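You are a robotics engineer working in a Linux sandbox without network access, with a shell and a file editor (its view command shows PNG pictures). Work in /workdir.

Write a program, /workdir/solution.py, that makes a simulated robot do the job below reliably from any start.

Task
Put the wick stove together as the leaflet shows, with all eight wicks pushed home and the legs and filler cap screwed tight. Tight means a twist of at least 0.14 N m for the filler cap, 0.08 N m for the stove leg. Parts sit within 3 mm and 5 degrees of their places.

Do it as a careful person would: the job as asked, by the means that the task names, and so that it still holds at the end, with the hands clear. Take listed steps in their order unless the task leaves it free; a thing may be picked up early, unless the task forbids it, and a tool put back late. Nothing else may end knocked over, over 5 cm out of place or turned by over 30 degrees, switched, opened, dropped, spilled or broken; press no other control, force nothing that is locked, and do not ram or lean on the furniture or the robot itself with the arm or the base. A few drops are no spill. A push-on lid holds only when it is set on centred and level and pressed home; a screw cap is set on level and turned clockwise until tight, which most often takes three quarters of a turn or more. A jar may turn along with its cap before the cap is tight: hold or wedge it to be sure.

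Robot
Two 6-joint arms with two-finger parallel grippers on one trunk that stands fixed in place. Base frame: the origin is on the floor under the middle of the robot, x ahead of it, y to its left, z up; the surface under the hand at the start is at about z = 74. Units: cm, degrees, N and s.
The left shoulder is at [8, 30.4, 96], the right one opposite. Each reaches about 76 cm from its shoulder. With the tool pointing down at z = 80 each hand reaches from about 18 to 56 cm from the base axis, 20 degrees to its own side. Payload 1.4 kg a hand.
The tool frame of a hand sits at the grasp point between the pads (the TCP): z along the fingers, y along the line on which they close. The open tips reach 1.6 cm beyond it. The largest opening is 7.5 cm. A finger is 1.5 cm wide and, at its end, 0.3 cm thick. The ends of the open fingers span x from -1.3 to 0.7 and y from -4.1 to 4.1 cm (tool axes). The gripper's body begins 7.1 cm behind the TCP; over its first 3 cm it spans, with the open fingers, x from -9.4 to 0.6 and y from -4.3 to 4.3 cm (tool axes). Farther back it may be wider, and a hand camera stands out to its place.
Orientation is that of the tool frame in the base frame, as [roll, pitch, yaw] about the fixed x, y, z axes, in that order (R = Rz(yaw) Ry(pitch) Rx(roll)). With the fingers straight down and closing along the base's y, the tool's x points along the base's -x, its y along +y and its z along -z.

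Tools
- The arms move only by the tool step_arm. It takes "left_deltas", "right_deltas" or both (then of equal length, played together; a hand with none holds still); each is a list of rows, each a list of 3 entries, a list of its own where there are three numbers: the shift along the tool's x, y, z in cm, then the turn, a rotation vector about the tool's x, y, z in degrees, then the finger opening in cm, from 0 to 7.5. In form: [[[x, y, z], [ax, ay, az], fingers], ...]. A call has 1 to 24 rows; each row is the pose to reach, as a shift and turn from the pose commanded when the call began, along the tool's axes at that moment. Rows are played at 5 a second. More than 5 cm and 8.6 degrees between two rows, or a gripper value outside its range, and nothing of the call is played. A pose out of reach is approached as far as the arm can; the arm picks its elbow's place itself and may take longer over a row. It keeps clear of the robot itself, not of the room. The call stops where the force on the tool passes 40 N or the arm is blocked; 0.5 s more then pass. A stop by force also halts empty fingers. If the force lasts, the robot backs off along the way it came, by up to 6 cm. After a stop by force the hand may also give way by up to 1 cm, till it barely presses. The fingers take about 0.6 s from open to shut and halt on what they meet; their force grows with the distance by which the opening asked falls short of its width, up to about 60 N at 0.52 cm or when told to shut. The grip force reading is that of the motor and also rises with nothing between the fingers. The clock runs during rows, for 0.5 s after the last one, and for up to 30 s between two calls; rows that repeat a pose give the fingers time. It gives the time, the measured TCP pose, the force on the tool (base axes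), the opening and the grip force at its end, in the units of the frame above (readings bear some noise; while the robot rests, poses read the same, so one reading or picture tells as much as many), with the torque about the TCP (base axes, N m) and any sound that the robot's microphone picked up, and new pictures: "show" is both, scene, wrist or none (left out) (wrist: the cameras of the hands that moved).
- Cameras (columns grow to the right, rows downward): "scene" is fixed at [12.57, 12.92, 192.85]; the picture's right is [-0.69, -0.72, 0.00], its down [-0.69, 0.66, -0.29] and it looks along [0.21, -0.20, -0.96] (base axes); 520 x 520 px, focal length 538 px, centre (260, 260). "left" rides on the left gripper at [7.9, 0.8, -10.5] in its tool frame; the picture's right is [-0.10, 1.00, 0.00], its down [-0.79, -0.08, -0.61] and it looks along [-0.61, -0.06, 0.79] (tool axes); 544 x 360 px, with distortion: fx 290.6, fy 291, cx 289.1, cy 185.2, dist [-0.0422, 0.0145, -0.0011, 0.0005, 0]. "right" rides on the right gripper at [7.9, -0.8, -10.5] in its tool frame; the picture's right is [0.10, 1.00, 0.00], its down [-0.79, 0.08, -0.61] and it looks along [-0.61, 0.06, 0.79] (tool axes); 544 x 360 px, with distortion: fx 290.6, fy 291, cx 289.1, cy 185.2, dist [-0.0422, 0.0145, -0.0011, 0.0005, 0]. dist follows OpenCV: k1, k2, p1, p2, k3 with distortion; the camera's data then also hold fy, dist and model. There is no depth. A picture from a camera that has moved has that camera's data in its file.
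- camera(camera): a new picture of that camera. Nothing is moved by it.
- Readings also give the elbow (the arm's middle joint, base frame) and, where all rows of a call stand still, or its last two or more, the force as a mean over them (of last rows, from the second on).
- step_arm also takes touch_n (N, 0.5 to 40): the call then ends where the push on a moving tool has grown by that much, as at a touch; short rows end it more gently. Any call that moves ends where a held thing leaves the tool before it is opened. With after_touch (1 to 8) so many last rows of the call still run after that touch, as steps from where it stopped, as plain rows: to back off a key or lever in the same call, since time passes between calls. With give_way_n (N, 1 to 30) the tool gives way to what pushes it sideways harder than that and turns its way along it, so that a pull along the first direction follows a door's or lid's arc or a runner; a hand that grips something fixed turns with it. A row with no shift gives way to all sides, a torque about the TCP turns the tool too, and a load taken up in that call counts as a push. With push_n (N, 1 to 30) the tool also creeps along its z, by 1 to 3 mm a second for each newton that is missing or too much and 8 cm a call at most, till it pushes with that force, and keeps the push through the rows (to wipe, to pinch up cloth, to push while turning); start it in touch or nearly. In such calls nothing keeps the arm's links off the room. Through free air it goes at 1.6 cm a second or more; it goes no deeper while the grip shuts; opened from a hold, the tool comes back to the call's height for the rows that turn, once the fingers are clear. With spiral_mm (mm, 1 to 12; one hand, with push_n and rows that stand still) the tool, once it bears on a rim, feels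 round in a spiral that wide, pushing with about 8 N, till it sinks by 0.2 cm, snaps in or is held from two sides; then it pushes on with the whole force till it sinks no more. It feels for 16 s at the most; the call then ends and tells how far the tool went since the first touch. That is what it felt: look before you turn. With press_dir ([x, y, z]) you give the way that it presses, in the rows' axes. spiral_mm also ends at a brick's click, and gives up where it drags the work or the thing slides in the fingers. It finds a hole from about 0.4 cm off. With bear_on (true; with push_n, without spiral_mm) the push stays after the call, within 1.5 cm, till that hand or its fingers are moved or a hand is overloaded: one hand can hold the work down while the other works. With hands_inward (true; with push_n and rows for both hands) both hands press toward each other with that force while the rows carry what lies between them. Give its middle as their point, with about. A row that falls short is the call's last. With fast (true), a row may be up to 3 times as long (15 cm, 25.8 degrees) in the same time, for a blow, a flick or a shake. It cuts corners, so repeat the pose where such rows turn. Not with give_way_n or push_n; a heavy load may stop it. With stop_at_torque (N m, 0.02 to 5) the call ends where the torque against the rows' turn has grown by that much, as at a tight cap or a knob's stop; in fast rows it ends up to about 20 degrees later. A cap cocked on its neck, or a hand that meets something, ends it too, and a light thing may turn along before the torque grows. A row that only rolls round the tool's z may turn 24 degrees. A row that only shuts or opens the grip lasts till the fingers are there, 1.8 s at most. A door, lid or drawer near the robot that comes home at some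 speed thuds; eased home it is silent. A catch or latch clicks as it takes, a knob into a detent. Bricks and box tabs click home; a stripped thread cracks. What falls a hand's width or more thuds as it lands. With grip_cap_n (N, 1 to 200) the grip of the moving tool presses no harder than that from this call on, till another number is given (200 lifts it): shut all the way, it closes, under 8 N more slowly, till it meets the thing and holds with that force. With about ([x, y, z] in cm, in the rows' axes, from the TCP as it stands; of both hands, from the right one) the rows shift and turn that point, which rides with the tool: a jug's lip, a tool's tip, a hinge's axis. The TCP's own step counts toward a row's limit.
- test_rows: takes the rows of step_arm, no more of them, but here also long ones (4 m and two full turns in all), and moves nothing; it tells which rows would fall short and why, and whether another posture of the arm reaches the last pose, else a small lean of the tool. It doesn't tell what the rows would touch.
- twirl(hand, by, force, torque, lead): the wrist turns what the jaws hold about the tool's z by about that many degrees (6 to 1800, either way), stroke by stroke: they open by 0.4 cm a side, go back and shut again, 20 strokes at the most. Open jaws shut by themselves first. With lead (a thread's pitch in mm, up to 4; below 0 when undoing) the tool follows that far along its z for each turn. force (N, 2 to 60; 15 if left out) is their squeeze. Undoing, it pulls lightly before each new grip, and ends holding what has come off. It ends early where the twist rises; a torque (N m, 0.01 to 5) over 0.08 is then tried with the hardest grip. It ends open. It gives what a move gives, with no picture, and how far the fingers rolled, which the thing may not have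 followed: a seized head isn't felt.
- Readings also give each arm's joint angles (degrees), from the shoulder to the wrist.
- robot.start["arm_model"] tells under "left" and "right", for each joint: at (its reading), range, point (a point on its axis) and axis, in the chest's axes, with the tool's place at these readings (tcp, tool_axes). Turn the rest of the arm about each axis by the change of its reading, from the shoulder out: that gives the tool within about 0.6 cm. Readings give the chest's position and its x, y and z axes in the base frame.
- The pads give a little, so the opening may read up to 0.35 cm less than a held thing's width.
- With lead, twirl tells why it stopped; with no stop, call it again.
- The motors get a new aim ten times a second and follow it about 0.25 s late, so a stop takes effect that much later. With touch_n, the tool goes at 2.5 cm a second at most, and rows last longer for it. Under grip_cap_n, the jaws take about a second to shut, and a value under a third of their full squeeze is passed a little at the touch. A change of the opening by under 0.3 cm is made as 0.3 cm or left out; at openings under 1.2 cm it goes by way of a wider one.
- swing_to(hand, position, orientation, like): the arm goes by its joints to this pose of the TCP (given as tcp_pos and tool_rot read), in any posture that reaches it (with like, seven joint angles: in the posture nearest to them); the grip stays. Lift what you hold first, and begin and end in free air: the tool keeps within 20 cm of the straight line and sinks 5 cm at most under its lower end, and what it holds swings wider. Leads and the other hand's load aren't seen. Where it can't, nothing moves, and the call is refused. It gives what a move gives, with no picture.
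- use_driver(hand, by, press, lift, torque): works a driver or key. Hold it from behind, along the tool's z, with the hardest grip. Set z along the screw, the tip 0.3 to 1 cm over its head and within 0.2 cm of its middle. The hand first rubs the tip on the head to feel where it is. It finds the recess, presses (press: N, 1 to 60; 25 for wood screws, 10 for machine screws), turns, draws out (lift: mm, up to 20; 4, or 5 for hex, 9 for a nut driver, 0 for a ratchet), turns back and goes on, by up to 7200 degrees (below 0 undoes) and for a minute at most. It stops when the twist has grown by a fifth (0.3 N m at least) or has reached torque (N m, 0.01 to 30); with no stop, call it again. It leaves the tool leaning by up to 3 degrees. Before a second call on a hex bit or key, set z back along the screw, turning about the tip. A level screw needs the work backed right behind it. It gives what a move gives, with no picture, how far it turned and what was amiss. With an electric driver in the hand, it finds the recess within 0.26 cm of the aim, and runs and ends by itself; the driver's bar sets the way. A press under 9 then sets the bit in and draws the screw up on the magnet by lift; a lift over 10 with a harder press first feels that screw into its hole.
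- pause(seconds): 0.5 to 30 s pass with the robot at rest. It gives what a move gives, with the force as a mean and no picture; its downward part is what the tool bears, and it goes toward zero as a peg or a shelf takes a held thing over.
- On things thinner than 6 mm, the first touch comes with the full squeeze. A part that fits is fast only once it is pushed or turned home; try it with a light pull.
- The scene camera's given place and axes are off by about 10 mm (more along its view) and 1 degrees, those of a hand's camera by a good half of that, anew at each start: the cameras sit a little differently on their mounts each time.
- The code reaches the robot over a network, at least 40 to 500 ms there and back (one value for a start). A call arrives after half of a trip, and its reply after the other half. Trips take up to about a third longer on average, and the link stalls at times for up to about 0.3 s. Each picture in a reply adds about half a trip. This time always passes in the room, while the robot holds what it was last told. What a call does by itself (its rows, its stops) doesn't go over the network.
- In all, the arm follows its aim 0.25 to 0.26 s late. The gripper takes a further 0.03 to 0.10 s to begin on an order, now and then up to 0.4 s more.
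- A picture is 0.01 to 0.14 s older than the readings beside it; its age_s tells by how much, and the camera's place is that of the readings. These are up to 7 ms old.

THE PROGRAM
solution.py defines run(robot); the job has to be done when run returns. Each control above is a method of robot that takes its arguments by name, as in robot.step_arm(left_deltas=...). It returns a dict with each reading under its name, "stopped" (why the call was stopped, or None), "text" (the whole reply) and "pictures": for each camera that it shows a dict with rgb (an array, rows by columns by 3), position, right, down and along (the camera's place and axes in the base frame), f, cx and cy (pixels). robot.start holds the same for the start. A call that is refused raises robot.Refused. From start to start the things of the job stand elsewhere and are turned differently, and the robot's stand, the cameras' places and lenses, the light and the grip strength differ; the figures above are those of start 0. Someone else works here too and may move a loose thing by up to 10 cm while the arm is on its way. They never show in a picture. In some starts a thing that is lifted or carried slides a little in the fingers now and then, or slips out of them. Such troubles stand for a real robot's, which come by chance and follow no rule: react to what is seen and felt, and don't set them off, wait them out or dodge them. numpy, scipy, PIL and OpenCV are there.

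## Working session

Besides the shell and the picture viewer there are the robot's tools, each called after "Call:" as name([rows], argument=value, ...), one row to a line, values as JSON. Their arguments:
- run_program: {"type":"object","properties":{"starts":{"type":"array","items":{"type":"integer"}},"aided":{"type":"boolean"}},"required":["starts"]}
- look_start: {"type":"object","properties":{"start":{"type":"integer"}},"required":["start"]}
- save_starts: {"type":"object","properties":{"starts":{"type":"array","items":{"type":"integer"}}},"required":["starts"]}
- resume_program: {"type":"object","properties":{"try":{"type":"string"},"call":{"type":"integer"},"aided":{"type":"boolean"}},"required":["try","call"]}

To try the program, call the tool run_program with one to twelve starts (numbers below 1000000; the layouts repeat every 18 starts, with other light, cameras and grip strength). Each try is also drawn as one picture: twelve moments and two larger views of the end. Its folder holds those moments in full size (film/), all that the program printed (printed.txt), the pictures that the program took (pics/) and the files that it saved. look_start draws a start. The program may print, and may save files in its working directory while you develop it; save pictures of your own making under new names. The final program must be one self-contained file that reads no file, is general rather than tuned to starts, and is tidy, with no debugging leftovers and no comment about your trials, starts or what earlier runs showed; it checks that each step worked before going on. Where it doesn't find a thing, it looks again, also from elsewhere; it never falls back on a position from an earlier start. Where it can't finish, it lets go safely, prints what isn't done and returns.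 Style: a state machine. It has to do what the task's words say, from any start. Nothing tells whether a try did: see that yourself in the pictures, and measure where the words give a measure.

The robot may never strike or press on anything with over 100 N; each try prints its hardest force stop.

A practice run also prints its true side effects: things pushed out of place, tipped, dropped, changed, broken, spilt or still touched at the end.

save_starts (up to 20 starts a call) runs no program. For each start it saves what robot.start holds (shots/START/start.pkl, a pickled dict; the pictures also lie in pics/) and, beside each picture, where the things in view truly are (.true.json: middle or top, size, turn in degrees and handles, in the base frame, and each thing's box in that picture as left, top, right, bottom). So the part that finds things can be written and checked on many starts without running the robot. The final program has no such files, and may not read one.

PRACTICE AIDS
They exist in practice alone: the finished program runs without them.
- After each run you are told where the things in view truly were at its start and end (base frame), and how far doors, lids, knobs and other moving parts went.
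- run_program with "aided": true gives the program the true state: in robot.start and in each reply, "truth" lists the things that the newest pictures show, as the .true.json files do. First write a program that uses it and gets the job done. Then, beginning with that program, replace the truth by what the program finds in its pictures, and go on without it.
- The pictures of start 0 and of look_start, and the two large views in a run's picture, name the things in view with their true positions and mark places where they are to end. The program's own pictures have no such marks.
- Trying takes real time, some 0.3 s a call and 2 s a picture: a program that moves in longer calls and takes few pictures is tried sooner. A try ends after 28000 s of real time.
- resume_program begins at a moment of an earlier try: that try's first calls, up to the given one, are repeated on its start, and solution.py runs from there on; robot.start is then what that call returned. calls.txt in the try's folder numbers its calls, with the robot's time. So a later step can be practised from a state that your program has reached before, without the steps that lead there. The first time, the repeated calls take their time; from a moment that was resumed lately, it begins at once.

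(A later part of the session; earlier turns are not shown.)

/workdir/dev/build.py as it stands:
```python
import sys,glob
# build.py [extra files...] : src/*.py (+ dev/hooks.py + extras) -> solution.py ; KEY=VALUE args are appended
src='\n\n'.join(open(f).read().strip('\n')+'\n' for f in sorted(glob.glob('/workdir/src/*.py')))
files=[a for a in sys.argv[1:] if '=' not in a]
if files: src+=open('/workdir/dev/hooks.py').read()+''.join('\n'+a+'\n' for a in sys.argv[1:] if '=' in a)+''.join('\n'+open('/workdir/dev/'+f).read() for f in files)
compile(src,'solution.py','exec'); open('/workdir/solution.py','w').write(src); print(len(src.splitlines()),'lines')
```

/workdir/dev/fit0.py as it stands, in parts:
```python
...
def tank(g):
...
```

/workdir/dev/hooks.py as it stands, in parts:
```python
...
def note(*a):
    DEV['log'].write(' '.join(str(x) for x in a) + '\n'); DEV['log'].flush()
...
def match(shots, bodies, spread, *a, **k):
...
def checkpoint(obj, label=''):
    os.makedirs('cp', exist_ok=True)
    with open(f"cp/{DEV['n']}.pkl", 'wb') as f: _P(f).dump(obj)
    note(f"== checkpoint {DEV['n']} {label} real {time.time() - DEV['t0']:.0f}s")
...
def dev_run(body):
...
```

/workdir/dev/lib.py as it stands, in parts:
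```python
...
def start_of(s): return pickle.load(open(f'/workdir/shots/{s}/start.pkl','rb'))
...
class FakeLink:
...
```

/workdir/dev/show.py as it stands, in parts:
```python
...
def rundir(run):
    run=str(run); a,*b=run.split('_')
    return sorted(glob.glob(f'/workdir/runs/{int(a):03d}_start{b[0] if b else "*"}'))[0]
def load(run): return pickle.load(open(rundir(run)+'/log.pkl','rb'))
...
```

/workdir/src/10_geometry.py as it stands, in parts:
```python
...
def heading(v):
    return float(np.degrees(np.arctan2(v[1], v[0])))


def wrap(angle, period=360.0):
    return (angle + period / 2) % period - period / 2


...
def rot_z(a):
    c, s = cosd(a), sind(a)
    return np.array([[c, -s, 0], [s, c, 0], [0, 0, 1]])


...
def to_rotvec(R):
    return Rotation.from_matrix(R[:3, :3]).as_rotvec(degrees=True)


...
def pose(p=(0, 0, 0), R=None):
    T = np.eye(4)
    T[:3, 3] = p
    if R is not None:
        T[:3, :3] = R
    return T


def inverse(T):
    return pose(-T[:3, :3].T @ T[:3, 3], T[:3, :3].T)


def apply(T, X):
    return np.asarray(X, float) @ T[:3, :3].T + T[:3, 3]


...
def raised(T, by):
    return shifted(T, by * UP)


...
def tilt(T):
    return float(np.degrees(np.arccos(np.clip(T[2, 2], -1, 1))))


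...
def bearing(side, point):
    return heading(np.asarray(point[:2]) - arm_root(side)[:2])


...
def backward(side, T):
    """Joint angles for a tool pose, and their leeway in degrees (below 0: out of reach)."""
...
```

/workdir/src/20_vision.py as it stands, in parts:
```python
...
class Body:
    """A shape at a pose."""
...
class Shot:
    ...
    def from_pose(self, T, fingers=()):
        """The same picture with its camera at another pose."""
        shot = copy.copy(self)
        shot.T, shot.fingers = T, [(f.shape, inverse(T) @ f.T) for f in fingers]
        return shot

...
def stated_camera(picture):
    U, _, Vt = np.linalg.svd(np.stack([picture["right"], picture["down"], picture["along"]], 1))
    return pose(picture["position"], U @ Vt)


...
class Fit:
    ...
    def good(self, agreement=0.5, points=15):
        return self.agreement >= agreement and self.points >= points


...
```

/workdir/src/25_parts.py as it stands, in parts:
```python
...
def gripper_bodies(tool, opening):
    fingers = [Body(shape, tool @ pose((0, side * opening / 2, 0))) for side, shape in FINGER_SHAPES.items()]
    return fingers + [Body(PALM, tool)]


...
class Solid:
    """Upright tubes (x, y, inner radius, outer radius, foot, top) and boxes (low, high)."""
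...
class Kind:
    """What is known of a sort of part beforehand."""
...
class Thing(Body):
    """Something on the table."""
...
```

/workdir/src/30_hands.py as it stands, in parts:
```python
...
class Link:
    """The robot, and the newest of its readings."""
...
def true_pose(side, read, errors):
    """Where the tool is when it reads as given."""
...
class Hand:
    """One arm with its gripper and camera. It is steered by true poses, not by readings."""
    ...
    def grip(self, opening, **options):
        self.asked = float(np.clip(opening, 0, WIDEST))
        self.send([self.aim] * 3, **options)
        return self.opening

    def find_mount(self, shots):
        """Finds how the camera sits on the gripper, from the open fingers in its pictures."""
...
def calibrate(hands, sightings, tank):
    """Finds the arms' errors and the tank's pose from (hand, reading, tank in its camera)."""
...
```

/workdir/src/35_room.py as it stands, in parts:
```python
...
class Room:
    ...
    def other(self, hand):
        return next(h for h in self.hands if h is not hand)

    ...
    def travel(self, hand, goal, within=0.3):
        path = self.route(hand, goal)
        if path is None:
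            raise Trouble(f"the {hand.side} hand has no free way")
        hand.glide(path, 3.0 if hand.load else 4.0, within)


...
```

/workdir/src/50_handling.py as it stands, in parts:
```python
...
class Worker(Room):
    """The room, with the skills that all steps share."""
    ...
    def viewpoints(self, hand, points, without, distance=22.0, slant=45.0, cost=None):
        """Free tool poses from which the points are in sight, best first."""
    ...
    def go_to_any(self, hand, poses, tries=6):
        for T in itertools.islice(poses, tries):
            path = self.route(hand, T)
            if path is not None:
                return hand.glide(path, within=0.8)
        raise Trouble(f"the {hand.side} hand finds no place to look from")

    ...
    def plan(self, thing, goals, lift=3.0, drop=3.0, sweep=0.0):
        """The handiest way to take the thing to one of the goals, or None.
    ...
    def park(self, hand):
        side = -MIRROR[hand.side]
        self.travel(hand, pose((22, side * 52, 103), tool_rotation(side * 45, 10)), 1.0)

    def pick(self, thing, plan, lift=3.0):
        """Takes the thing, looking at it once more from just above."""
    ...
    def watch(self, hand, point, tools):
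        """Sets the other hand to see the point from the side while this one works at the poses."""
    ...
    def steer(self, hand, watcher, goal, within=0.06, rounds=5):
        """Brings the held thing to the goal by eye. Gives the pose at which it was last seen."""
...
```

```bash
cd /workdir; cat src/20_vision.py; cat dev/lib.py dev/show.py
```

```text
# ---------------------------------------------------------------------------------------------
# Shapes and their edges in a picture
# ---------------------------------------------------------------------------------------------

# Materials. At an edge, the one listed first tells which change of colour to look for.
(FINGER, HOLE, COTTON, RED, GREEN, BRASS, PAPER, LIP, BORE, INSIDE, IRON, MESH, STEEL, WOOD,
 NOTHING) = range(15)
CONTRAST = {FINGER: (-0.5, -0.5, -0.5), HOLE: (-0.6, -0.4, 0.0), COTTON: (0.0, 0.0, 1.0),
            RED: (0.6, -1.0, 0.0), GREEN: (-1.0, 0.9, 0.0), BRASS: (0.45, 0.35, -1.0),
            PAPER: (0.3, 0.3, 0.3), LIP: (0.4, 0.4, 0.4), INSIDE: (-0.4, -0.4, -0.2),
            IRON: (-0.5, -0.5, 0.0), MESH: (-0.4, -0.4, -0.2), WOOD: (1.0, -0.3, -0.7)}
BRIGHT_LINE = (0.0, 0.0, 0.0, 1.0)


def contrast_table():
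    table = np.zeros((NOTHING + 1, NOTHING + 1, 4), np.float32)
    for a, b in itertools.combinations(range(NOTHING + 1), 2):
        table[a, b, :3] = (-1.0, 0.5, 0.5) if (a, b) == (GREEN, BRASS) else CONTRAST.get(a, 0.0)
        table[b, a] = -table[a, b]
    return table


EDGE_CONTRAST = contrast_table()


class Shape:
    """Turned surfaces with axes along z, and flat faces, each of some material."""

    def __init__(self, step=0.3):
        self.step = step
        self.cones = np.zeros((0, 8))
        self.triangles = np.zeros((0, 3, 3))
        self.triangle_material = np.zeros(0, int)
        self.creases = np.zeros((0, 6))
        self.glints = np.zeros((0, 6))

    def circle(self, radius, z, at=(0, 0)):
        count = int(np.clip(2 * np.pi * radius / self.step, 14, 100))
        a = np.arange(count) * 360.0 / count
        return np.stack([at[0] + radius * cosd(a), at[1] + radius * sind(a), z + 0 * a,
                         -sind(a), cosd(a), 0 * a], 1)

    def bead(self, radius, z):
        """Adds a rolled rim, which shows as a bright line."""
        self.glints = np.vstack([self.glints, self.circle(radius, z)])
        return self

    def turned(self, profile, material, at=(0, 0), inner=None, creased=True):
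        """Adds the surface of a profile of (radius, z), listed from the foot up and inwards."""
        for (r0, z0), (r1, z1) in zip(profile, profile[1:]):
            z1 += 1e-3 * (z0 == z1)
            row = [at[0], at[1], r0, z0, r1, z1, material, material if inner is None else inner]
            self.cones = np.vstack([self.cones, row])
        self.creases = np.vstack([self.creases] + [self.circle(r, z, at) for r, z in profile if r and creased])
        return self

    def face(self, corners, material):
        """Adds a flat face; all of it must be in sight from its first corner."""
        P = np.array(corners, float)
        fan = [[P[0], P[i], P[i + 1]] for i in range(1, len(P) - 1)]
        self.triangles = np.concatenate([self.triangles, fan])
        self.triangle_material = np.r_[self.triangle_material, [material] * len(fan)]
        for a, b in zip(P, np.roll(P, -1, 0)):
            count = int(np.clip(round(norm(b - a) / self.step), 1, 40))
            share = (np.arange(count)[:, None] + 0.5) / count
            line = np.c_[a + share * (b - a), np.tile(unit(b - a), (count, 1))]
            self.creases = np.vstack([self.creases, line])
        self.creases = self.creases[np.unique(self.creases[:, :3].round(3), axis=0, return_index=True)[1]]
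        return self

    def loft(self, sections, material):
        """Adds the solid that joins cross-sections with equally many corners."""
        self.face(sections[0], material).face(sections[-1], material)
        for A, B in zip(sections, sections[1:]):
            for i in range(len(A)):
                self.face([A[i - 1], A[i], B[i], B[i - 1]], material)
        return self

    def box(self, low, high, material, T=np.eye(4)):
        plan = [(low[0], low[1]), (high[0], low[1]), (high[0], high[1]), (low[0], high[1])]
        return self.loft([apply(T, [(x, y, z) for x, y in plan]) for z in (low[2], high[2])], material)

    def cast(self, eye, rays):
        """Distance to, and material of, what each ray meets first."""
        depths, materials = [np.full((len(rays), 1), 1e6)], [np.full((len(rays), 1), NOTHING)]
        if len(self.cones):
            cx, cy, r0, z0, r1, z1, outer, inner = self.cones.T
            slope = (r1 - r0) / (z1 - z0)
            ox, oy, r = eye[0] - cx, eye[1] - cy, r0 + slope * (eye[2] - z0)
            dx, dy, dz = rays[:, :1], rays[:, 1:2], rays[:, 2:]
            a = dx * dx + dy * dy - (slope * dz) ** 2
            b = ox * dx + oy * dy - r * slope * dz
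            square = b * b - a * (ox * ox + oy * oy - r * r)
            root = np.sqrt(np.maximum(square, 0))
            for sign, material in ((-1, outer), (1, inner)):
                t = (sign * root - b) / a
                z = eye[2] + t * dz
                depths.append(np.where((square > 0) & (t > 0) & ((z - z0) * (z - z1) <= 0), t, np.inf))
                materials.append(np.broadcast_to(material.astype(int), t.shape))
        if len(self.triangles):
            V = self.triangles - eye
            normals = np.cross(V, np.roll(V, -1, 1))
            volume = (V[:, 0] * normals[:, 1]).sum(1)
            sides = np.einsum("rk,tek->ert", rays, normals * np.sign(volume)[:, None, None])
            depths.append(np.where(sides.min(0) >= 0, np.abs(volume) / (sides.sum(0) + 1e-12), np.inf))
            materials.append(np.broadcast_to(self.triangle_material, depths[-1].shape))
        depths, materials = np.hstack(depths), np.hstack(materials)
        first = np.arange(len(rays)), depths.argmin(1)
        return depths[first], materials[first]

    def outline(self, eye):
        """Points and directions of all glints, all creases and the turned surfaces' flanks."""
        lines = [self.glints, self.creases]
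        for cx, cy, r0, z0, r1, z1, _, _ in self.cones:
            count = int(abs(z1 - z0) / self.step)
            slope = (r1 - r0) / (z1 - z0)
            cosine = (r0 + slope * (eye[2] - z0)) / np.hypot(eye[0] - cx, eye[1] - cy)
            if count == 0 or abs(cosine) >= 1:
                continue
            share = (np.arange(count)[:, None] + 0.5) / count
            for sign in (-1, 1):
                a = heading(eye - (cx, cy, 0)) + sign * np.degrees(np.arccos(cosine))
                foot, top = polar(r0, a, z0), polar(r1, a, z1)
                lines.append(np.c_[(cx, cy, 0) + foot + share * (top - foot),
                                   np.tile(unit(top - foot), (count, 1))])
        lines = np.vstack(lines)
        return lines[:, :3], lines[:, 3:]


class Body:
    """A shape at a pose."""

    def __init__(self, shape, T):
        self.shape, self.T = shape, T

    @property
    def place(self):
        return self.T[:3, 3]

    def cast(self, eye, rays):
        return self.shape.cast(apply(inverse(self.T), eye), rays @ self.T[:3, :3])


class Shot:
    """A picture, the pose T of its camera, and the robot's own parts that show in it."""

    def __init__(self, picture, T=None, fingers=()):
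        self.rgb = cv2.GaussianBlur(np.asarray(picture["rgb"], np.float32), (0, 0), 0.7)
        self.focal = np.array([picture["f"], picture.get("fy", picture["f"])], float)
        self.centre = np.array([picture["cx"], picture["cy"]], float)
        self.lens = np.array(picture.get("dist", np.zeros(5)), float)
        self.size = np.array(self.rgb.shape[1::-1])
        self.T = stated_camera(picture) if T is None else T
        self.fingers = [(f.shape, inverse(self.T) @ f.T) for f in fingers]
        light = cv2.GaussianBlur(self.rgb.mean(2), (0, 0), 4)[..., None] + 40
        self.slopes = [cv2.Sobel(self.rgb, cv2.CV_32F, *d) * 20 / light for d in ((1, 0), (0, 1))]
        self.relief = self.rgb.min(2) * 100 / light[..., 0]

    @property
    def eye(self):
        return self.T[:3, 3]

    def from_pose(self, T, fingers=()):
        """The same picture with its camera at another pose."""
        shot = copy.copy(self)
        shot.T, shot.fingers = T, [(f.shape, inverse(T) @ f.T) for f in fingers]
        return shot

    def own_parts(self):
        return [Body(shape, self.T @ T) for shape, T in self.fingers]

    def project(self, X):
        Y = apply(inverse(self.T), X)
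        depth = np.maximum(Y[..., 2], 0.1)
        x, y = Y[..., 0] / depth, Y[..., 1] / depth
        k1, k2, p1, p2, _ = self.lens
        r2 = x * x + y * y
        gain = 1 + k1 * r2 + k2 * r2 * r2
        bent = np.stack([x * gain + 2 * p1 * x * y + p2 * (r2 + 2 * x * x),
                         y * gain + 2 * p2 * x * y + p1 * (r2 + 2 * y * y)], -1)
        return bent * self.focal + self.centre

    def rays(self, pixels):
        flat = (np.asarray(pixels, float).reshape(-1, 1, 2) - self.centre) / self.focal
        flat = cv2.undistortPoints(flat, np.eye(3), self.lens)[:, 0] if len(flat) else flat[:, 0]
        return unit(np.c_[flat, np.ones(len(flat))]) @ self.T[:3, :3].T

    def on_level(self, pixels, z):
        rays = self.rays(pixels)
        return self.eye + rays * ((z - self.eye[2]) / rays[:, 2])[:, None]

    def shows(self, pixels, margin=3):
        return ((pixels > margin) & (pixels < self.size - 1 - margin)).all(-1)

    def edge_strength(self, pixels, normals, contrast):
        """How well the picture at pixels [edge, trial] shows each edge's change of colour."""
        sx, sy = (sample(s, pixels) for s in self.slopes)
        across = sx * normals[:, None, :1] + sy * normals[:, None, 1:]
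        known = np.abs(contrast).sum(1)[:, None] > 0
        strength = np.where(known, (across * contrast[:, None, :3]).sum(-1), 0.6 * norm(across))
        glint = contrast[:, 3] > 0
        if glint.any():
            a, b, c = (sample(self.relief, pixels[glint] + d * normals[glint, None]) for d in (-2, 0, 2))
            strength[glint] = b - 0.5 * (a + c) - 0.25 * np.abs(a - c)
        return strength


def stated_camera(picture):
    U, _, Vt = np.linalg.svd(np.stack([picture["right"], picture["down"], picture["along"]], 1))
    return pose(picture["position"], U @ Vt)


def sample(image, pixels):
    """Image values at pixels [n, m, 2]; 0 outside the image."""
    pixels = np.clip(pixels, -9, 9999).astype(np.float32)
    return cv2.remap(image, pixels[..., 0], pixels[..., 1], cv2.INTER_LINEAR)


def cast_all(bodies, eye, rays):
    depths, materials = (np.array(v) for v in zip(*[b.cast(eye, rays) for b in bodies]))
    first = depths.argmin(0), np.arange(len(rays))
    return depths[first], materials[first]


class Edges:
    """The points at which some bodies should show an edge in a shot."""

    def __init__(self, shot, bodies, others=()):
        self.shot = shot
        scene = [*bodies, *others, *shot.own_parts()]
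        outlines = [(b.T, *b.shape.outline(apply(inverse(b.T), shot.eye))) for b in bodies]
        X = np.vstack([apply(T, points) for T, points, _ in outlines])
        along = np.vstack([directions @ T[:3, :3].T for T, _, directions in outlines])
        glint = np.concatenate([np.arange(len(o[1])) < len(b.shape.glints) for b, o in zip(bodies, outlines)])
        keep = shot.shows(shot.project(X))
        X, along, glint = X[keep], along[keep], glint[keep]
        keep = cast_all(scene, shot.eye, unit(X - shot.eye))[0] > norm(X - shot.eye) - 0.06
        X, along, glint = X[keep], along[keep], glint[keep]
        pixels = shot.project(X)
        normals = unit((shot.project(X + 0.01 * along) - pixels)[:, ::-1] * (1, -1))
        probes = pixels + np.array([-1.6, -0.1, 0.1, 1.6])[:, None, None] * normals
        m = cast_all(scene, shot.eye, shot.rays(probes))[1].reshape(4, -1)
        keep = (m[0] == m[1]) & (m[2] == m[3]) & (m[1] != m[2]) | glint
        if shot.fingers:
            keep &= m.min(0) != FINGER
        self.X, self.normals = X[keep], normals[keep]
        self.contrast = np.where(glint[:, None], BRIGHT_LINE, EDGE_CONTRAST[m[2], m[1]])[keep]

    def __len__(self):
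        return len(self.X)

    def scores(self, pixels):
        """Mean clipped edge strength for trial places pixels [edge, trial]."""
        return np.clip(self.shot.edge_strength(pixels, self.normals, self.contrast), -10, 25).mean(0)

    def best_shift(self, reach):
        """The shift of the whole outline in the picture that matches best."""
        steps = np.arange(-reach, reach + 1, 2.0 if reach > 12 else 1.0)
        shifts = np.stack(np.meshgrid(steps, steps), -1).reshape(-1, 2)
        scores = self.scores(self.shot.project(self.X)[:, None] + shifts)
        return shifts[np.argmax(scores * (1 - 0.1 * (norm(shifts) / reach) ** 2))]

    def search(self, pixels, reach):
        """The strongest edge near each of the pixels along its normal: place and strength."""
        steps = np.arange(-reach - 0.5, reach + 0.51, 0.5)
        trials = pixels[:, None] + steps[:, None] * self.normals[:, None]
        strength = self.shot.edge_strength(trials, self.normals, self.contrast)
        i = np.clip((strength * np.exp(-0.5 * (steps / reach) ** 2)).argmax(1), 1, len(steps) - 2)
        a, b, c = (strength[np.arange(len(i)), i + k] for k in (-1, 0, 1))
        offset = steps[i] + 0.5 * np.clip(0.5 * (a - c) / np.minimum(a - 2 * b + c, -1e-6), -1, 1)
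        return pixels + offset[:, None] * self.normals, b


class Fit:
    """The outcome of a fit: the motion that it made, and how well the edges then agree."""

    def __init__(self, motion, agreement, points):
        self.motion, self.agreement, self.points = motion, agreement, points

    def good(self, agreement=0.5, points=15):
        return self.agreement >= agreement and self.points >= points


def fit(shots, bodies, spread, others=(), frame=None, jump=0, reaches=(5, 3.5, 2.5, 2, 2)):
    """Moves the bodies together till their edges lie on those in the shots.

    spread: how far they may be off, as three shifts along and three turns about frame's axes.
    jump: how far off they may be in the pictures, in pixels, if more than the first reach.
    """
    frame = pose(bodies[0].place) if frame is None else frame
    start = [b.T for b in bodies]
    spread, x = np.asarray(spread, float), np.zeros(6)
    motion, agreement, count = np.eye(4), 0.0, 0
    for turn, reach in enumerate(reaches):
        if turn in (0, 1, 3):
            sets = [e for e in (Edges(s, bodies, others) for s in shots) if len(e) >= 4]
            local = [apply(inverse(motion @ frame), e.X) for e in sets]
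        if not sets:
            return Fit(motion, 0.0, 0)
        targets, weights = [], []
        for e, P in zip(sets, local):
            shift = e.best_shift(jump) if jump and turn == 0 else 0.0
            found, strength = e.search(e.shot.project(apply(motion @ frame, P)) + shift, reach)
            targets.append(found)
            weights.append(np.clip((strength - 2) / 10, 0, 1) / max(1.0, len(e) / 60))
        weights = np.concatenate(weights)
        for inner in range(4):
            F = motion @ frame
            rows, errors = [], []
            for e, P, found in zip(sets, local, targets):
                X = apply(F, P)
                pixels = e.shot.project(X)
                pull = np.stack([((e.shot.project(X + 0.01 * axis) - pixels) * e.normals).sum(1) / 0.01
                                 for axis in F[:3, :3].T], 1)
                rows.append(np.c_[pull, np.radians(np.cross(P, pull))])
                errors.append(((found - pixels) * e.normals).sum(1))
            J, errors = np.vstack(rows), np.concatenate(errors)
            tolerance = max(0.8, reach / 4) + (jump if turn == inner == 0 else 0)
            w = weights / (1 + (errors / tolerance) ** 2) / 0.7 ** 2
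            x += np.linalg.solve(J.T @ (J * w[:, None]) + np.diag(spread ** -2),
                                 J.T @ (w * errors) - x / spread ** 2)
            motion = frame @ pose(x[:3], from_rotvec(x[3:])) @ inverse(frame)
        for b, T in zip(bodies, start):
            b.T = motion @ T
        count = len(errors)
        agreement = float(np.mean((np.abs(errors) < 1.2) & (weights > 0.25 * weights.max())))
    return Fit(motion, agreement, count)



def match(shots, bodies, spread, enough=0.7, tries=5, frame=None, **options):
    """Fits from several starting poses within the spread and keeps the best outcome."""
    frame = pose(bodies[0].place) if frame is None else frame
    start, best = [b.T for b in bodies], Fit(np.eye(4), -1.0, 0)
    chance = np.random.default_rng(1)
    for attempt in range(tries):
        x = chance.uniform(-1, 1, 6) * spread * (attempt > 0)
        nudge = frame @ pose(x[:3], from_rotvec(x[3:])) @ inverse(frame)
        for b, T in zip(bodies, start):
            b.T = nudge @ T
        outcome = fit(shots, bodies, spread, frame=nudge @ frame, **options)
        if outcome.agreement > best.agreement:
            best = Fit(outcome.motion @ nudge, outcome.agreement, outcome.points)
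        if best.agreement >= enough:
            break
    for b, T in zip(bodies, start):
        b.T = best.motion @ T
    return best

import glob,pickle,sys,os,time,json
for f in sorted(glob.glob('/workdir/src/*.py')): exec(compile(open(f).read(),f,'exec'))
sys.path.insert(0,'/workdir/dev')
from show import load, tile
np.set_printoptions(precision=2,suppress=True,linewidth=200)
def start_of(s): return pickle.load(open(f'/workdir/shots/{s}/start.pkl','rb'))
def read_pose(r,h): return pose(r[h+'_tcp_pos'],Rotation.from_euler('xyz',r[h+'_tool_rot'],degrees=True).as_matrix())
def draw(shot,bodies,others=(),sc=2,box=None,allp=False,label='',gamma=1.0):
    im=cv2.resize((255*(np.clip(shot.rgb,0,255)/255)**gamma).astype(np.uint8),None,fx=sc,fy=sc,interpolation=cv2.INTER_CUBIC)
    P=np.zeros((0,2))
    if bodies:
        if allp:
            X=np.vstack([apply(b.T,b.shape.outline(apply(inverse(b.T),shot.eye))[0]) for b in bodies])
            X=X[cast_all([*bodies,*others,*shot.own_parts()],shot.eye,unit(X-shot.eye))[0]>norm(X-shot.eye)-.06]
        else: X=Edges(shot,bodies,others).X
        P=shot.project(X)
        for u in P: cv2.circle(im,tuple(((u+.5)*sc).astype(int)),1,(255,0,255),-1)
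    if box is not None:
        if len(box)==2:
            c=(P.min(0)+P.max(0))/2 if len(P) else shot.size/2
            x0=int(np.clip(c[0]-box[0]/2,0,shot.size[0]-box[0])); y0=int(np.clip(c[1]-box[1]/2,0,shot.size[1]-box[1])); box=(x0,y0,x0+box[0],y0+box[1])
        im=np.ascontiguousarray(im[int(box[1]*sc):int(box[3]*sc),int(box[0]*sc):int(box[2]*sc)])
    cv2.putText(im,str(label),(3,14),0,.5,(255,255,0),1)
    return im
from scipy.spatial import cKDTree
def tune(make,g,free,views,spread,reaches=(4,3,2,2),prior=1.0,verbose=True):
    """views: list of groups; group=(list of (shot,arg,others)), T=shared pose. make(g,arg)->list of (shape,Tlocal)"""
    for reach in reaches:
        n=len(free); H=np.diag(np.r_[np.full(n,1/prior**2),np.tile(1/np.array(spread,float)**2,len(views))]); b=np.zeros(len(H)); allerr=[]
        cache={}
        def mk(i,arg):
            if (i,arg) not in cache: cache[i,arg]=make(g if i<0 else {**g,free[i]:g[free[i]]+.01},arg)
            return cache[i,arg]
        for vi,v in enumerate(views):
            sl=slice(n+6*vi,n+6*vi+6); v.setdefault('x',np.zeros(6)); v.setdefault('T0',v['T'].copy()); b[sl]-=v['x']/np.array(spread,float)**2
            for shot,arg,others in v['shots']:
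                B=[Body(s,v['T']@T) for s,T in mk(-1,arg)]; e=Edges(shot,B,others)
                if v.get('keep'): k=v['keep'](shot.project(e.X)); e.X,e.normals,e.contrast=e.X[k],e.normals[k],e.contrast[k]
                if len(e)<5: continue
                px=shot.project(e.X); found,st=e.search(px,reach); err=((found-px)*e.normals).sum(1)
                w=np.clip((st-2)/10,0,1)/(1+(err/max(.8,reach/4))**2)/max(1,len(e)/60)/.5; allerr.append(np.abs(err[st>5]))
                J=np.zeros((len(e),len(H))); F=v['T']; P=apply(inverse(F),e.X)
                pull=np.stack([((shot.project(e.X+.01*a)-px)*e.normals).sum(1)/.01 for a in F[:3,:3].T],1); J[:,sl]=np.c_[pull,np.radians(np.cross(P,pull))]
                for i in range(n):
                    O=[(F@T,*s.outline(apply(inverse(F@T),shot.eye))) for s,T in mk(i,arg)]
                    X=np.vstack([apply(T,p) for T,p,_ in O]); D=np.vstack([d@T[:3,:3].T for T,_,d in O]); dd,j=cKDTree(X).query(e.X)
                    J[:,i]=np.where(dd<.025,((shot.project(X[j])-px)*e.normals).sum(1)/.01,0)
                H+=J.T@(J*w[:,None]); b+=J.T@(w*err)
        x=np.linalg.solve(H,b)
        for i,k in enumerate(free): g[k]=float(g[k]+x[i])
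        for vi,v in enumerate(views): d=x[n+6*vi:n+6*vi+6]; v['x']+=d; v['T']=v['T']@pose(d[:3],from_rotvec(d[3:]))
        if verbose: print(reach,'med %.2f'%np.median(np.concatenate(allerr)),{k:round(g[k],2) for k in free})
    return g
class FakeLink:
    def __init__(s,r): s.state=r
def truth_of(r,name): return [t for t in r['truth'] if t['name']==name]
def calibrated(L,T0,start,tags=('tank','cal')):
    """hands calibrated from the tank views of a log; returns shot(i)"""
    link=FakeLink(start); H={h:Hand(link,h) for h in ('left','right')}; sight=[]
    def shot(i):
        t,c,r=L[i][:3]; link.state=r; h=H[c]; tool=h.tool
        return Shot(r['pictures'][c],tool@h.mount,gripper_bodies(tool,h.opening))
    for h in H.values():
        idx=[i for i,(t,c,r) in enumerate(L) if c==h.side and t in tags]
        op=[i for i,(t,c,r) in enumerate(L) if c==h.side and r[c+'_opening']>7.4]
        if op: h.find_mount([shot(i) for i in op[:4]])
        for i in idx:
            s=shot(i); b=Body(TANK.shape,T0.copy()); F=match([s],[b],[1,1,1,3,3,3],.75,6,pose(b.place+8*UP),jump=40,reaches=(8,5,3.5,2.5,2,2))
            if F.agreement>.7: sight.append((h,h.read,inverse(s.T)@b.T))
    T=calibrate(list(H.values()),sight,T0); print('tank moved',(inverse(T0)@T)[:3,3],to_rotvec(inverse(T0)@T),len(sight))
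    return shot,T@inverse(T0),H
import sys,pickle,numpy as np,cv2,glob
# usage: show.py run[_start] cols scale idx[:x0,y0,x1,y1]...
def rundir(run):
    run=str(run); a,*b=run.split('_')
    return sorted(glob.glob(f'/workdir/runs/{int(a):03d}_start{b[0] if b else "*"}'))[0]
def load(run): return pickle.load(open(rundir(run)+'/log.pkl','rb'))
def tile(ims,cols,out='/tmp/a.png'):
    w=max(i.shape[1] for i in ims);h=max(i.shape[0] for i in ims)
    M=np.zeros((h*((len(ims)+cols-1)//cols),w*cols,3),np.uint8)
    for k,i in enumerate(ims): M[(k//cols)*h:(k//cols)*h+i.shape[0],(k%cols)*w:(k%cols)*w+i.shape[1]]=i
    cv2.imwrite(out,M[...,::-1])
if __name__=='__main__':
    L=load(sys.argv[1]); cols=int(sys.argv[2]); sc=float(sys.argv[3]); ims=[]
    for a in sys.argv[4:]:
        k,*box=a.split(':'); t,c,r=L[int(k)][:3]; im=r['pictures'][c]['rgb']
        if box: x0,y0,x1,y1=map(int,box[0].split(',')); im=im[y0:y1,x0:x1]
        im=cv2.resize(np.ascontiguousarray(im),None,fx=sc,fy=sc,interpolation=cv2.INTER_CUBIC)
        cv2.putText(im,f'{k} {t}',(3,14),0,.5,(255,255,0),1); ims.append(im)
    tile(ims,cols)
```

View /workdir/start0/pics/000_scene.png

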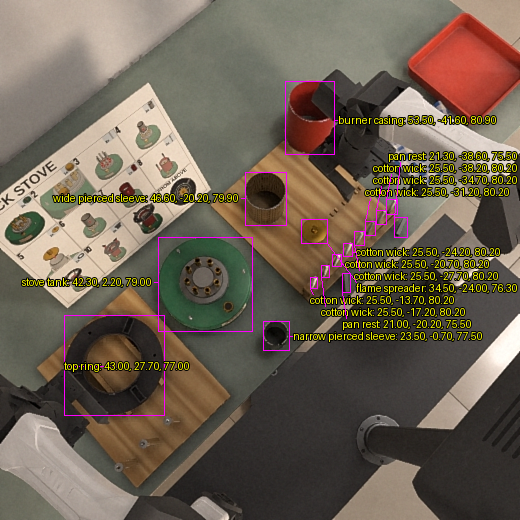

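```bash
cd /workdir; cat > dev/x0.py <<'EOF'
# aided set-up for start 0
def box_thing(name, low, high):
    low, high = np.array(low, float), np.array(high, float)
    c = (low + high) / 2
    k = Kind(name, None, Solid(boxes=[(low - c, high - c)]), turns=360)
    globals()['K_' + name] = k
    return Thing(k, pose(c))
FURN = [box_thing('rack', (24, -40.5, 75), (27, -11.5, 78.5)), box_thing('rboard', (22.5, -42, 74), (52, -11, 75)),
        box_thing('lboard', (21, 15.5, 74), (55, 42, 75)), box_thing('leaflet', (60, -20, 74), (72, 24, 103))]
def setup0(link):
    w = Worker(link)
    w.tank = Thing(TANK, pose((42.3, 2.2, 74), rot_z(-2))); w.tank.fitted = True
    w.things = [w.tank] + FURN
    add = lambda kind, p, yaw=0: w.things.append(Thing(kind, pose(p, rot_z(yaw))))
    for k in range(8): add(WICK, (25.5, -13.7 - 3.5 * k, 75))
    add(NARROW, (23.5, -0.7, 74)); add(SPREADER, (34.5, -24, 75)); add(WIDE, (46.6, -20.2, 75)); add(CASING, (53.5, -41.6, 74.7))
    add(RING, (43, 27.7, 76.2), -3); add(REST, (21, -20.2, 74), -42); add(REST, (21.3, -38.6, 74), -71)
    for y in (26.4, 32.2, 38.2): add(LEG, (24.8, y, 75))
    add(CAP, (21.6, 47.8, 74))
    return w
def of(w, kind): return [t for t in w.things if t.kind is kind and not t.fitted]
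def measure_arms(self):
    sightings = []
    for hand in self.hands:
        looks = []
        self.park(self.other(hand))
        points = apply(self.tank.T, [*TUBES, *STUDS])
        for turn, slant, distance in ((0, 35, 28), (-45, 35, 24), (-30, 60, 24), (30, 60, 24), (45, 35, 24)):
            yaw = bearing(hand.side, self.tank.place) + turn
            self.go_to_any(hand, self.viewpoints(hand, points, [self.tank], distance, slant,
                           lambda T: (wrap(heading(-T[:3, 0] + T[:3, 2]) - yaw) / 15) ** 2))
            looks.append((hand.read, hand.shot()))
        hand.find_mount([shot for _, shot in looks])
        for read, shot in looks:
            tool = true_pose(hand.side, read, hand.errors)
            shot = shot.from_pose(tool @ hand.mount, gripper_bodies(tool, WIDEST))
            body = Body(TANK.shape, self.tank.T)
            if match([shot], [body], [1, 1, 1, 3, 3, 3], 0.75, 6, raised(body.T, 8), jump=40, reaches=(8, 5, 3.5, 2.5, 2, 2)).good(0.68):
                sightings.append((hand, read, inverse(shot.T) @ body.T))
    self.tank.T = calibrate(self.hands, sightings, self.tank.T)
    note('tank', self.tank.T[:3, 3], heading(self.tank.T[:3, 0]), [h.errors for h in self.hands])
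    for hand, read, seen in sightings:
        off = inverse(raised(self.tank.T, 8)) @ true_pose(hand.side, read, hand.errors) @ hand.mount @ seen
        note('  resid', hand.side, apply(off, 8 * UP), to_rotvec(off))
EOF
cat > dev/x1.py <<'EOF'
def body(robot):
    link = Link(robot)
    w = setup0(link)
    measure_arms(w)
    checkpoint(w, 'calibrated')
    cap = of(w, CAP)[0]
    goal = w.tank.T @ pose(NECK * (1, 1, 0) + (0, 0, 6.0))
    t = time.time(); plan = w.plan(cap, [goal], sweep=60); note('plan', time.time() - t, plan.hand.side, plan.grip.pitch)
    w.pick(cap, plan)
    checkpoint(w, 'cap picked')
    hand = plan.hand
    above = raised(plan.goal, 1.5) @ inverse(hand.hold)
    watcher = w.watch(hand, goal[:3, 3], [above, raised(above, 4)])
    w.travel(hand, above)
    seen = w.steer(hand, watcher, raised(plan.goal, 1.3))
    note('seen', (inverse(goal) @ seen)[:3, 3], tilt(seen))
    checkpoint(w, 'cap above')
run = dev_run(body)
EOF
python3 dev/build.py x0.py x1.py; cat > dev/log.sh <<'EOF'
#!/bin/bash
# log.sh run[_start] [from-line-regex]
d=$(python3 -c "import sys; sys.path.insert(0,'/workdir/dev'); from show import rundir; print(rundir('$1'))")
if [ -z "$2" ]; then cat $d/log.txt; else sed -n "/$2/,\$p" $d/log.txt; fi | cut -c1-${W:-230}
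EOF
chmod +x dev/log.sh
```

```text
1375 lines
```

Call:
run_program(starts=[0], aided=true)

```text
start 0: the program ran to its end; ended at 54 s after 33 calls; force stops 0; side effects: none; picture: runs/007_start0/film.png
truly, at the start (base frame, cm): stove tank middle [42.3, 2.2, 79.0], turned -92.0 degrees; cotton wick middle [25.5, -13.7, 80.2], turned -90.0 degrees; cotton wick middle [25.5, -17.2, 80.2], turned -90.0 degrees; cotton wick middle [25.5, -20.7, 80.2], turned -90.0 degrees; cotton wick middle [25.5, -24.2, 80.2], turned -90.0 degrees; cotton wick middle [25.5, -27.7, 80.2], turned -90.0 degrees; cotton wick middle [25.5, -31.2, 80.2], turned -90.0 degrees; cotton wick middle [25.5, -34.7, 80.2], turned -90.0 degrees; cotton wick middle [25.5, -38.2, 80.2], turned -90.0 degrees; narrow pierced sleeve middle [23.5, -0.7, 77.5], turned 111.0 degrees; flame spreader middle [34.5, -24.0, 76.3], turned -90.0 degrees; wide pierced sleeve middle [46.6, -20.2, 79.9], turned -171.0 degrees; burner casing middle [53.5, -41.6, 80.9], turned -56.0 degrees; top ring middle [43.0, 27.7, 77.0], turned -93.0 degrees; pan rest middle [21.0, -20.2, 75.5], turned -42.0 degrees; pan rest middle [21.3, -38.6, 75.5], turned -71.0 degrees
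truly, at the end (base frame, cm): stove tank middle [42.3, 2.2, 79.0], turned -92.0 degrees; cotton wick middle [25.5, -13.7, 80.2], turned -90.0 degrees; cotton wick middle [25.5, -17.2, 80.2], turned -90.0 degrees; cotton wick middle [25.5, -20.7, 80.2], turned -90.0 degrees; cotton wick middle [25.5, -24.2, 80.2], turned -90.0 degrees; cotton wick middle [25.5, -27.7, 80.2], turned -90.0 degrees; narrow pierced sleeve middle [23.5, -0.7, 77.5], turned 111.0 degrees; flame spreader middle [34.5, -24.0, 76.3], turned -90.0 degrees; wide pierced sleeve middle [46.6, -20.2, 79.9], turned -171.0 degrees; burner casing middle [53.5, -41.6, 80.9], turned -56.0 degrees; top ring middle [43.0, 27.7, 77.0], turned -93.0 degrees; pan rest middle [21.0, -20.2, 75.5], turned -42.0 degrees; filler cap middle [22.1, 47.0, 74.8], turned 154.0 degrees; stove leg middle [25.3, 37.5, 81.9], turned 92.0 degrees; stove leg middle [25.3, 31.8, 81.9], turned 3.0 degrees; stove leg middle [25.2, 26.0, 81.9], turned 95.0 degrees
Traceback (most recent call last):
  File "solution.py", line 1306, in run
    try: body(robot)
         ~~~~^^^^^^^
  File "solution.py", line 1366, in body
    w.pick(cap, plan)
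    ~~~~~~^^^^^^^^^^^
  File "solution.py", line 1186, in pick
    raise Trouble(f"the fingers missed the {thing.kind.name}")
<run_path>.Trouble: the fingers missed the filler cap
```

```bash
cd /workdir; dev/log.sh 7; head -5 runs/007_start0/calls.txt; ls runs/007_start0/pics | head -30
```

```text
#1 t2 step_ r (8, [8.56, -22.13, -4.9], 46, 7.5)  -> [22.15, -52.11, 102.76] F [-2.2, 2.2, -1.7] M [0.0, 0.0, 0.04] o 7.5 0.0  
#2 t6 step_ l (10, [-5.82, -31.03, 0.42], 39, 7.5)  -> [37.1, 5.2, 97.25] F [-3.5, 1.9, -1.6] M [0.01, 0.01, -0.02] o 7.5 0.1  
#3 pic left
#4 t8 step_ l (6, [-1.96, 2.29, 3.69], 36, 7.5)  -> [40.52, 5.37, 93.97] F [-0.1, -0.4, 1.1] M [0.06, 0.02, 0.01] o 7.5 0.0  
#5 pic left
#6 t11 step_ l (5, [3.27, -2.07, 1.4], 27, 7.5)  -> [37.61, 7.8, 91.94] F [2.4, -2.7, 0.7] M [0.02, 0.03, -0.01] o 7.5 0.1  
#7 pic left
#8 t14 step_ l (7, [-1.72, -3.99, 0.92], 36, 7.5)  -> [35.54, 3.83, 92.04] F [-1.7, 1.8, -1.0] M [-0.06, -0.01, 0.0] o 7.5 0.1  
#9 pic left
#10 t16 step_ l (5, [-4.13, -1.12, 0.22], 27, 7.5)  -> [38.6, 1.59, 94.04] F [-3.1, 3.2, -1.9] M [0.02, -0.04, 0.01] o 7.5 0.0  
#11 pic left
   fit0 -1 [3, 5, 7, 9, 11] a=0.94 n=665 d=[ 0.58  0.47 -0.67] r=[ 0.3   0.66 -0.62] 0.2s
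   fit1 tank [3] a=0.95 n=704 d=[ 0.21 -0.01  0.12] r=[ 0.1  -0.12 -1.77] 0.3s
   fit2 tank [5] a=0.91 n=685 d=[ 0.23 -0.04  0.1 ] r=[ 0.04 -0.05 -1.67] 0.2s
   fit3 tank [7] a=0.90 n=604 d=[ 0.24 -0.08  0.09] r=[ 0.25 -0.57 -1.41] 0.2s
   fit4 tank [9] a=0.91 n=551 d=[ 0.17 -0.08  0.18] r=[ 0.63 -0.55 -1.44] 0.2s
   fit5 tank [11] a=0.93 n=658 d=[ 0.13 -0.02  0.17] r=[ 0.31 -0.09 -1.73] 0.2s
#12 t23 step_ l (18, [15.91, 50.2, -11.67], 47, 7.5)  -> [22.37, 52.24, 102.71] F [2.0, 2.1, 1.5] M [0.04, 0.03, 0.03] o 7.5 0.0  
#13 t27 step_ r (17, [26.16, 44.44, 2.15], 87, 7.5)  -> [35.6, -2.75, 96.27] F [-0.4, -0.1, 0.1] M [0.0, -0.01, 0.03] o 7.5 0.1  
#14 pic right
#15 t30 step_ r (6, [-3.07, 3.18, 4.31], 36, 7.5)  -> [36.66, 2.6, 93.27] F [-0.8, -1.8, 0.5] M [-0.01, -0.02, 0.0] o 7.5 0.0  
#16 pic right
#17 t33 step_ r (4, [1.73, -2.3, 0.56], 20, 7.5)  -> [35.5, 0.17, 92.07] F [3.9, 1.9, 2.0] M [-0.01, 0.05, -0.01] o 7.5 0.1  
#18 pic right
#19 t36 step_ r (7, [-0.77, -4.4, 0.38], 36, 7.5)  -> [38.01, -3.6, 92.09] F [3.2, 2.1, 0.3] M [0.01, 0.01, -0.01] o 7.5 0.0  
#20 pic right
#21 t38 step_ r (4, [-2.06, -1.7, -0.16], 21, 7.5)  -> [40.32, -3.03, 93.45] F [-4.8, -1.8, -1.9] M [-0.01, -0.03, 0.01] o 7.5 0.1  
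#22 pic right
   fit6 -1 [14, 16, 18, 20, 22] a=0.94 n=605 d=[-0.17  0.05 -0.74] r=[-0.68 -0.25 -0.39] 0.2s
   fit7 tank [14] a=0.94 n=632 d=[-0.51 -1.43 -0.82] r=[-1.63  2.1   0.8 ] 0.3s
   fit8 tank [16] a=0.94 n=620 d=[-0.34 -1.42 -0.52] r=[-1.94  1.92  0.95] 0.2s
   fit9 tank [18] a=0.92 n=556 d=[-0.31 -1.29 -0.79] r=[-2.05  1.73  0.99] 0.2s
   fit10 tank [20] a=0.92 n=588 d=[-0.46 -1.07 -0.85] r=[-1.22  2.16  0.93] 0.2s
   fit11 tank [22] a=0.95 n=648 d=[-0.5  -1.16 -0.58] r=[-1.1   2.33  0.8 ] 0.2s
tank [43.03  2.53 74.  ] -1.2320040172476374 [array([-0.93,  0.36, -0.14, -0.25, -0.07,  1.46,  0.08,  0.16,  0.39,  0.02, -0.  , -0.17, -0.11,  0.13, -0.04]), array([ 0.7 , -0.36, -0.02, -2.31,  0.41,  0.67,  0.31,  0.15,  0.36, 
  resid left [ 0.06  0.09 -0.03] [-0.06  0.04 -0.12]
  resid left [ 0.02  0.04 -0.04] [-0.02  0.07 -0.02]
  resid left [-0.03 -0.01 -0.03] [-0.07  0.06  0.08]
  resid left [-0.07 -0.11  0.06] [-0.   -0.18  0.04]
  resid left [-0.01  0.02  0.03] [ 0.02 -0.01 -0.08]
  resid right [ 0.06 -0.09 -0.06] [-0.05  0.06 -0.08]
  resid right [0.   0.02 0.04] [-0.07 -0.03  0.1 ]
  resid right [-0.07  0.1   0.06] [-0.08 -0.11  0.09]
  resid right [-0.    0.01 -0.  ] [0.16 0.1  0.04]
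  resid right [ 0.04 -0.06 -0.02] [ 0.12  0.12 -0.05]
== checkpoint 22 calibrated real 36s
plan 0.748291015625 left 20
#23 t43 step_ l (8, [8.39, -3.12, 23.65], 29, 4.6)  -> [21.86, 47.34, 78.75] F [2.2, 3.4, -2.0] M [-0.09, 0.02, -0.06] o 4.6 0.1  
#24 t44 step_ l (2, [0.5, 0.2, 0.62], 1, 4.6)  -> [21.85, 47.32, 78.73] F [1.6, 1.8, -0.7] M [0.0, -0.01, 0.0] o 4.6 0.0  
#25 t45 step_ l (2, [0.48, 0.19, 0.61], 1, 4.6)  -> [21.85, 47.32, 78.73] F [0.8, 2.0, -0.5] M [-0.02, 0.0, 0.0] o 4.6 0.0  
#26 t46 step_ l (2, [0.48, 0.19, 0.61], 1, 4.6)  -> [21.85, 47.32, 78.73] F [0.9, 0.4, -0.5] M [-0.01, 0.01, -0.01] o 4.6 0.0  
#27 pic left
   fit12 filler cap [27] a=0.95 n=57 d=[-0.03 -0.45  0.47] r=[ 0.26  0.02 -0.  ] 0.0s
#28 t48 step_ l (2, [0.71, 0.13, 0.01], 2, 4.6)  -> [21.85, 47.32, 78.73] F [1.3, 2.3, -0.3] M [-0.03, -0.01, -0.02] o 4.6 0.1  
#29 t49 step_ l (2, [0.71, 0.13, 0.01], 2, 4.6)  -> [21.85, 47.32, 78.73] F [1.3, 2.0, -1.2] M [-0.04, 0.0, -0.04] o 4.6 0.1  
#30 t50 step_ l (2, [0.71, 0.13, 0.01], 2, 4.6)  -> [21.85, 47.32, 78.73] F [1.7, 2.0, -0.2] M [-0.02, -0.02, -0.02] o 4.6 0.0  
#31 t51 step_ l (2, [0.71, 0.13, 0.01], 2, 4.6)  -> [21.85, 47.32, 78.73] F [1.4, 1.3, -1.6] M [-0.02, -0.04, -0.02] o 4.6 0.1  
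#32 t52 step_ l (2, [1.62, 0.06, 1.88], 2, 4.6) {'touch_n': 12} -> [21.85, 47.32, 78.73] F [0.9, 2.5, -1.1] M [0.0, -0.02, -0.06] o 4.6 0.1  
#33 t54 step_ l (3, [0.0, 0.0, 0.0], 0, 0.0)  -> [21.84, 47.33, 78.73] F [-1.1, 0.5, -0.8] M [0.04, 0.0, 0.0] o 0.0 46.8  
Traceback (most recent call last):
  File "solution.py", line 1306, in run
    try: body(robot)
         ~~~~^^^^^^^
  File "solution.py", line 1366, in body
    w.pick(cap, plan)
    ~~~~~~^^^^^^^^^^^
  File "solution.py", line 1186, in pick
    raise Trouble(f"the fingers missed the {thing.kind.name}")
<run_path>.Trouble: the fingers missed the filler cap

real 48 s
1 2.4 s step_arm
2 5.5 s step_arm
3 5.9 s camera
4 8.3 s step_arm
5 8.7 s camera
000_left.json
000_left.png
000_right.json
000_right.png
000_scene.json
000_scene.png
004_left.json
004_left.png
006_left.json
006_left.png
009_left.json
009_left.png
011_left.json
011_left.png
014_left.json
014_left.png
018_right.json
018_right.png
021_right.json
021_right.png
023_right.json
023_right.png
026_right.json
026_right.png
028_right.json
028_right.png
034_left.json
034_left.png
```

```bash
cd /workdir; cat runs/007_start0/calls.txt | tr '\n' ';'; echo; cat runs/007_start0/pics/034_left.json; cat > /tmp/t.py <<'EOF'
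exec(open('/workdir/dev/lib.py').read())
import json
j=json.load(open('/workdir/runs/007_start0/pics/034_left.json'))
r=start_of(0); h=Hand(FakeLink(r),'left')
T=stated_camera(j)@inverse(h.mount); print(T, backward('left',T))
print(r['arm_model']['left'])
EOF
python3 /tmp/t.py
```

```text
1 2.4 s step_arm;2 5.5 s step_arm;3 5.9 s camera;4 8.3 s step_arm;5 8.7 s camera;6 10.9 s step_arm;7 11.2 s camera;8 13.8 s step_arm;9 14.2 s camera;10 16.4 s step_arm;11 16.7 s camera;12 22.9 s step_arm;13 27.4 s step_arm;14 27.8 s camera;15 30.2 s step_arm;16 30.6 s camera;17 32.6 s step_arm;18 33.0 s camera;19 35.6 s step_arm;20 35.9 s camera;21 37.9 s step_arm;22 38.3 s camera;23 43.3 s step_arm;24 44.4 s step_arm;25 45.4 s step_arm;26 46.5 s step_arm;27 46.9 s camera;28 48.2 s step_arm;29 49.3 s step_arm;30 50.3 s step_arm;31 51.4 s step_arm;32 52.5 s step_arm;33 54.1 s step_arm;
{"position": [17.66, 37.18, 85.99], "right": [-0.9136, 0.4049, 0.0374], "down": [0.2487, 0.4836, 0.8392], "along": [0.3217, 0.776, -0.5426], "f": 290.6, "cx": 289.1, "cy": 185.2, "fy": 291.0, "dist": [-0.0422, 0.0145, -0.0011, 0.0005, 0], "model": "radial", "age_s": 0.025}[[-0.3  -0.95  0.1  21.84]
 [-0.89  0.32  0.32 47.36]
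 [-0.34  0.   -0.94 78.74]
 [ 0.    0.    0.    1.  ]] (array([-46.02,   4.06, 150.  ,   8.21,  98.44,  24.04]), 25.00413914390586)
{'at': [-11.59, 6.68, 0.0, 97.74, 75.62, 90.44, -11.44], 'range': [[-148.0, 173.0], [-88.0, 118.0], [0.0, 0.0], [2.0, 175.0], [-88.0, 88.0], [2.0, 178.0], [-118.0, 118.0]], 'point': [[6.0, 30.0, -4.09], [7.96, 30.4, 0.0], [7.96, 30.4, 0.0], [10.97, 31.02, 26.22], [35.68, 36.09, 25.93], [39.54, 36.88, 18.52], [35.66, 36.11, 15.0]], 'axis': [[0.0, 0.0, -1.0], [-0.2009, 0.9796, 0.0], [0.0, 0.0, 0.0], [-0.2009, 0.9796, 0.0], [-0.2009, 0.9796, 0.0], [0.9796, 0.2009, -0.0009], [0.0024, -0.0073, 1.0]], 'slides': [False, False, False, False, False, False, False], 'tcp': [31.23, 36.2, 1.91], 'tool_axes': [[-1.0, -0.0026, 0.0024], [-0.0026, 1.0, 0.0073], [-0.0024, 0.0073, -1.0]]}
```

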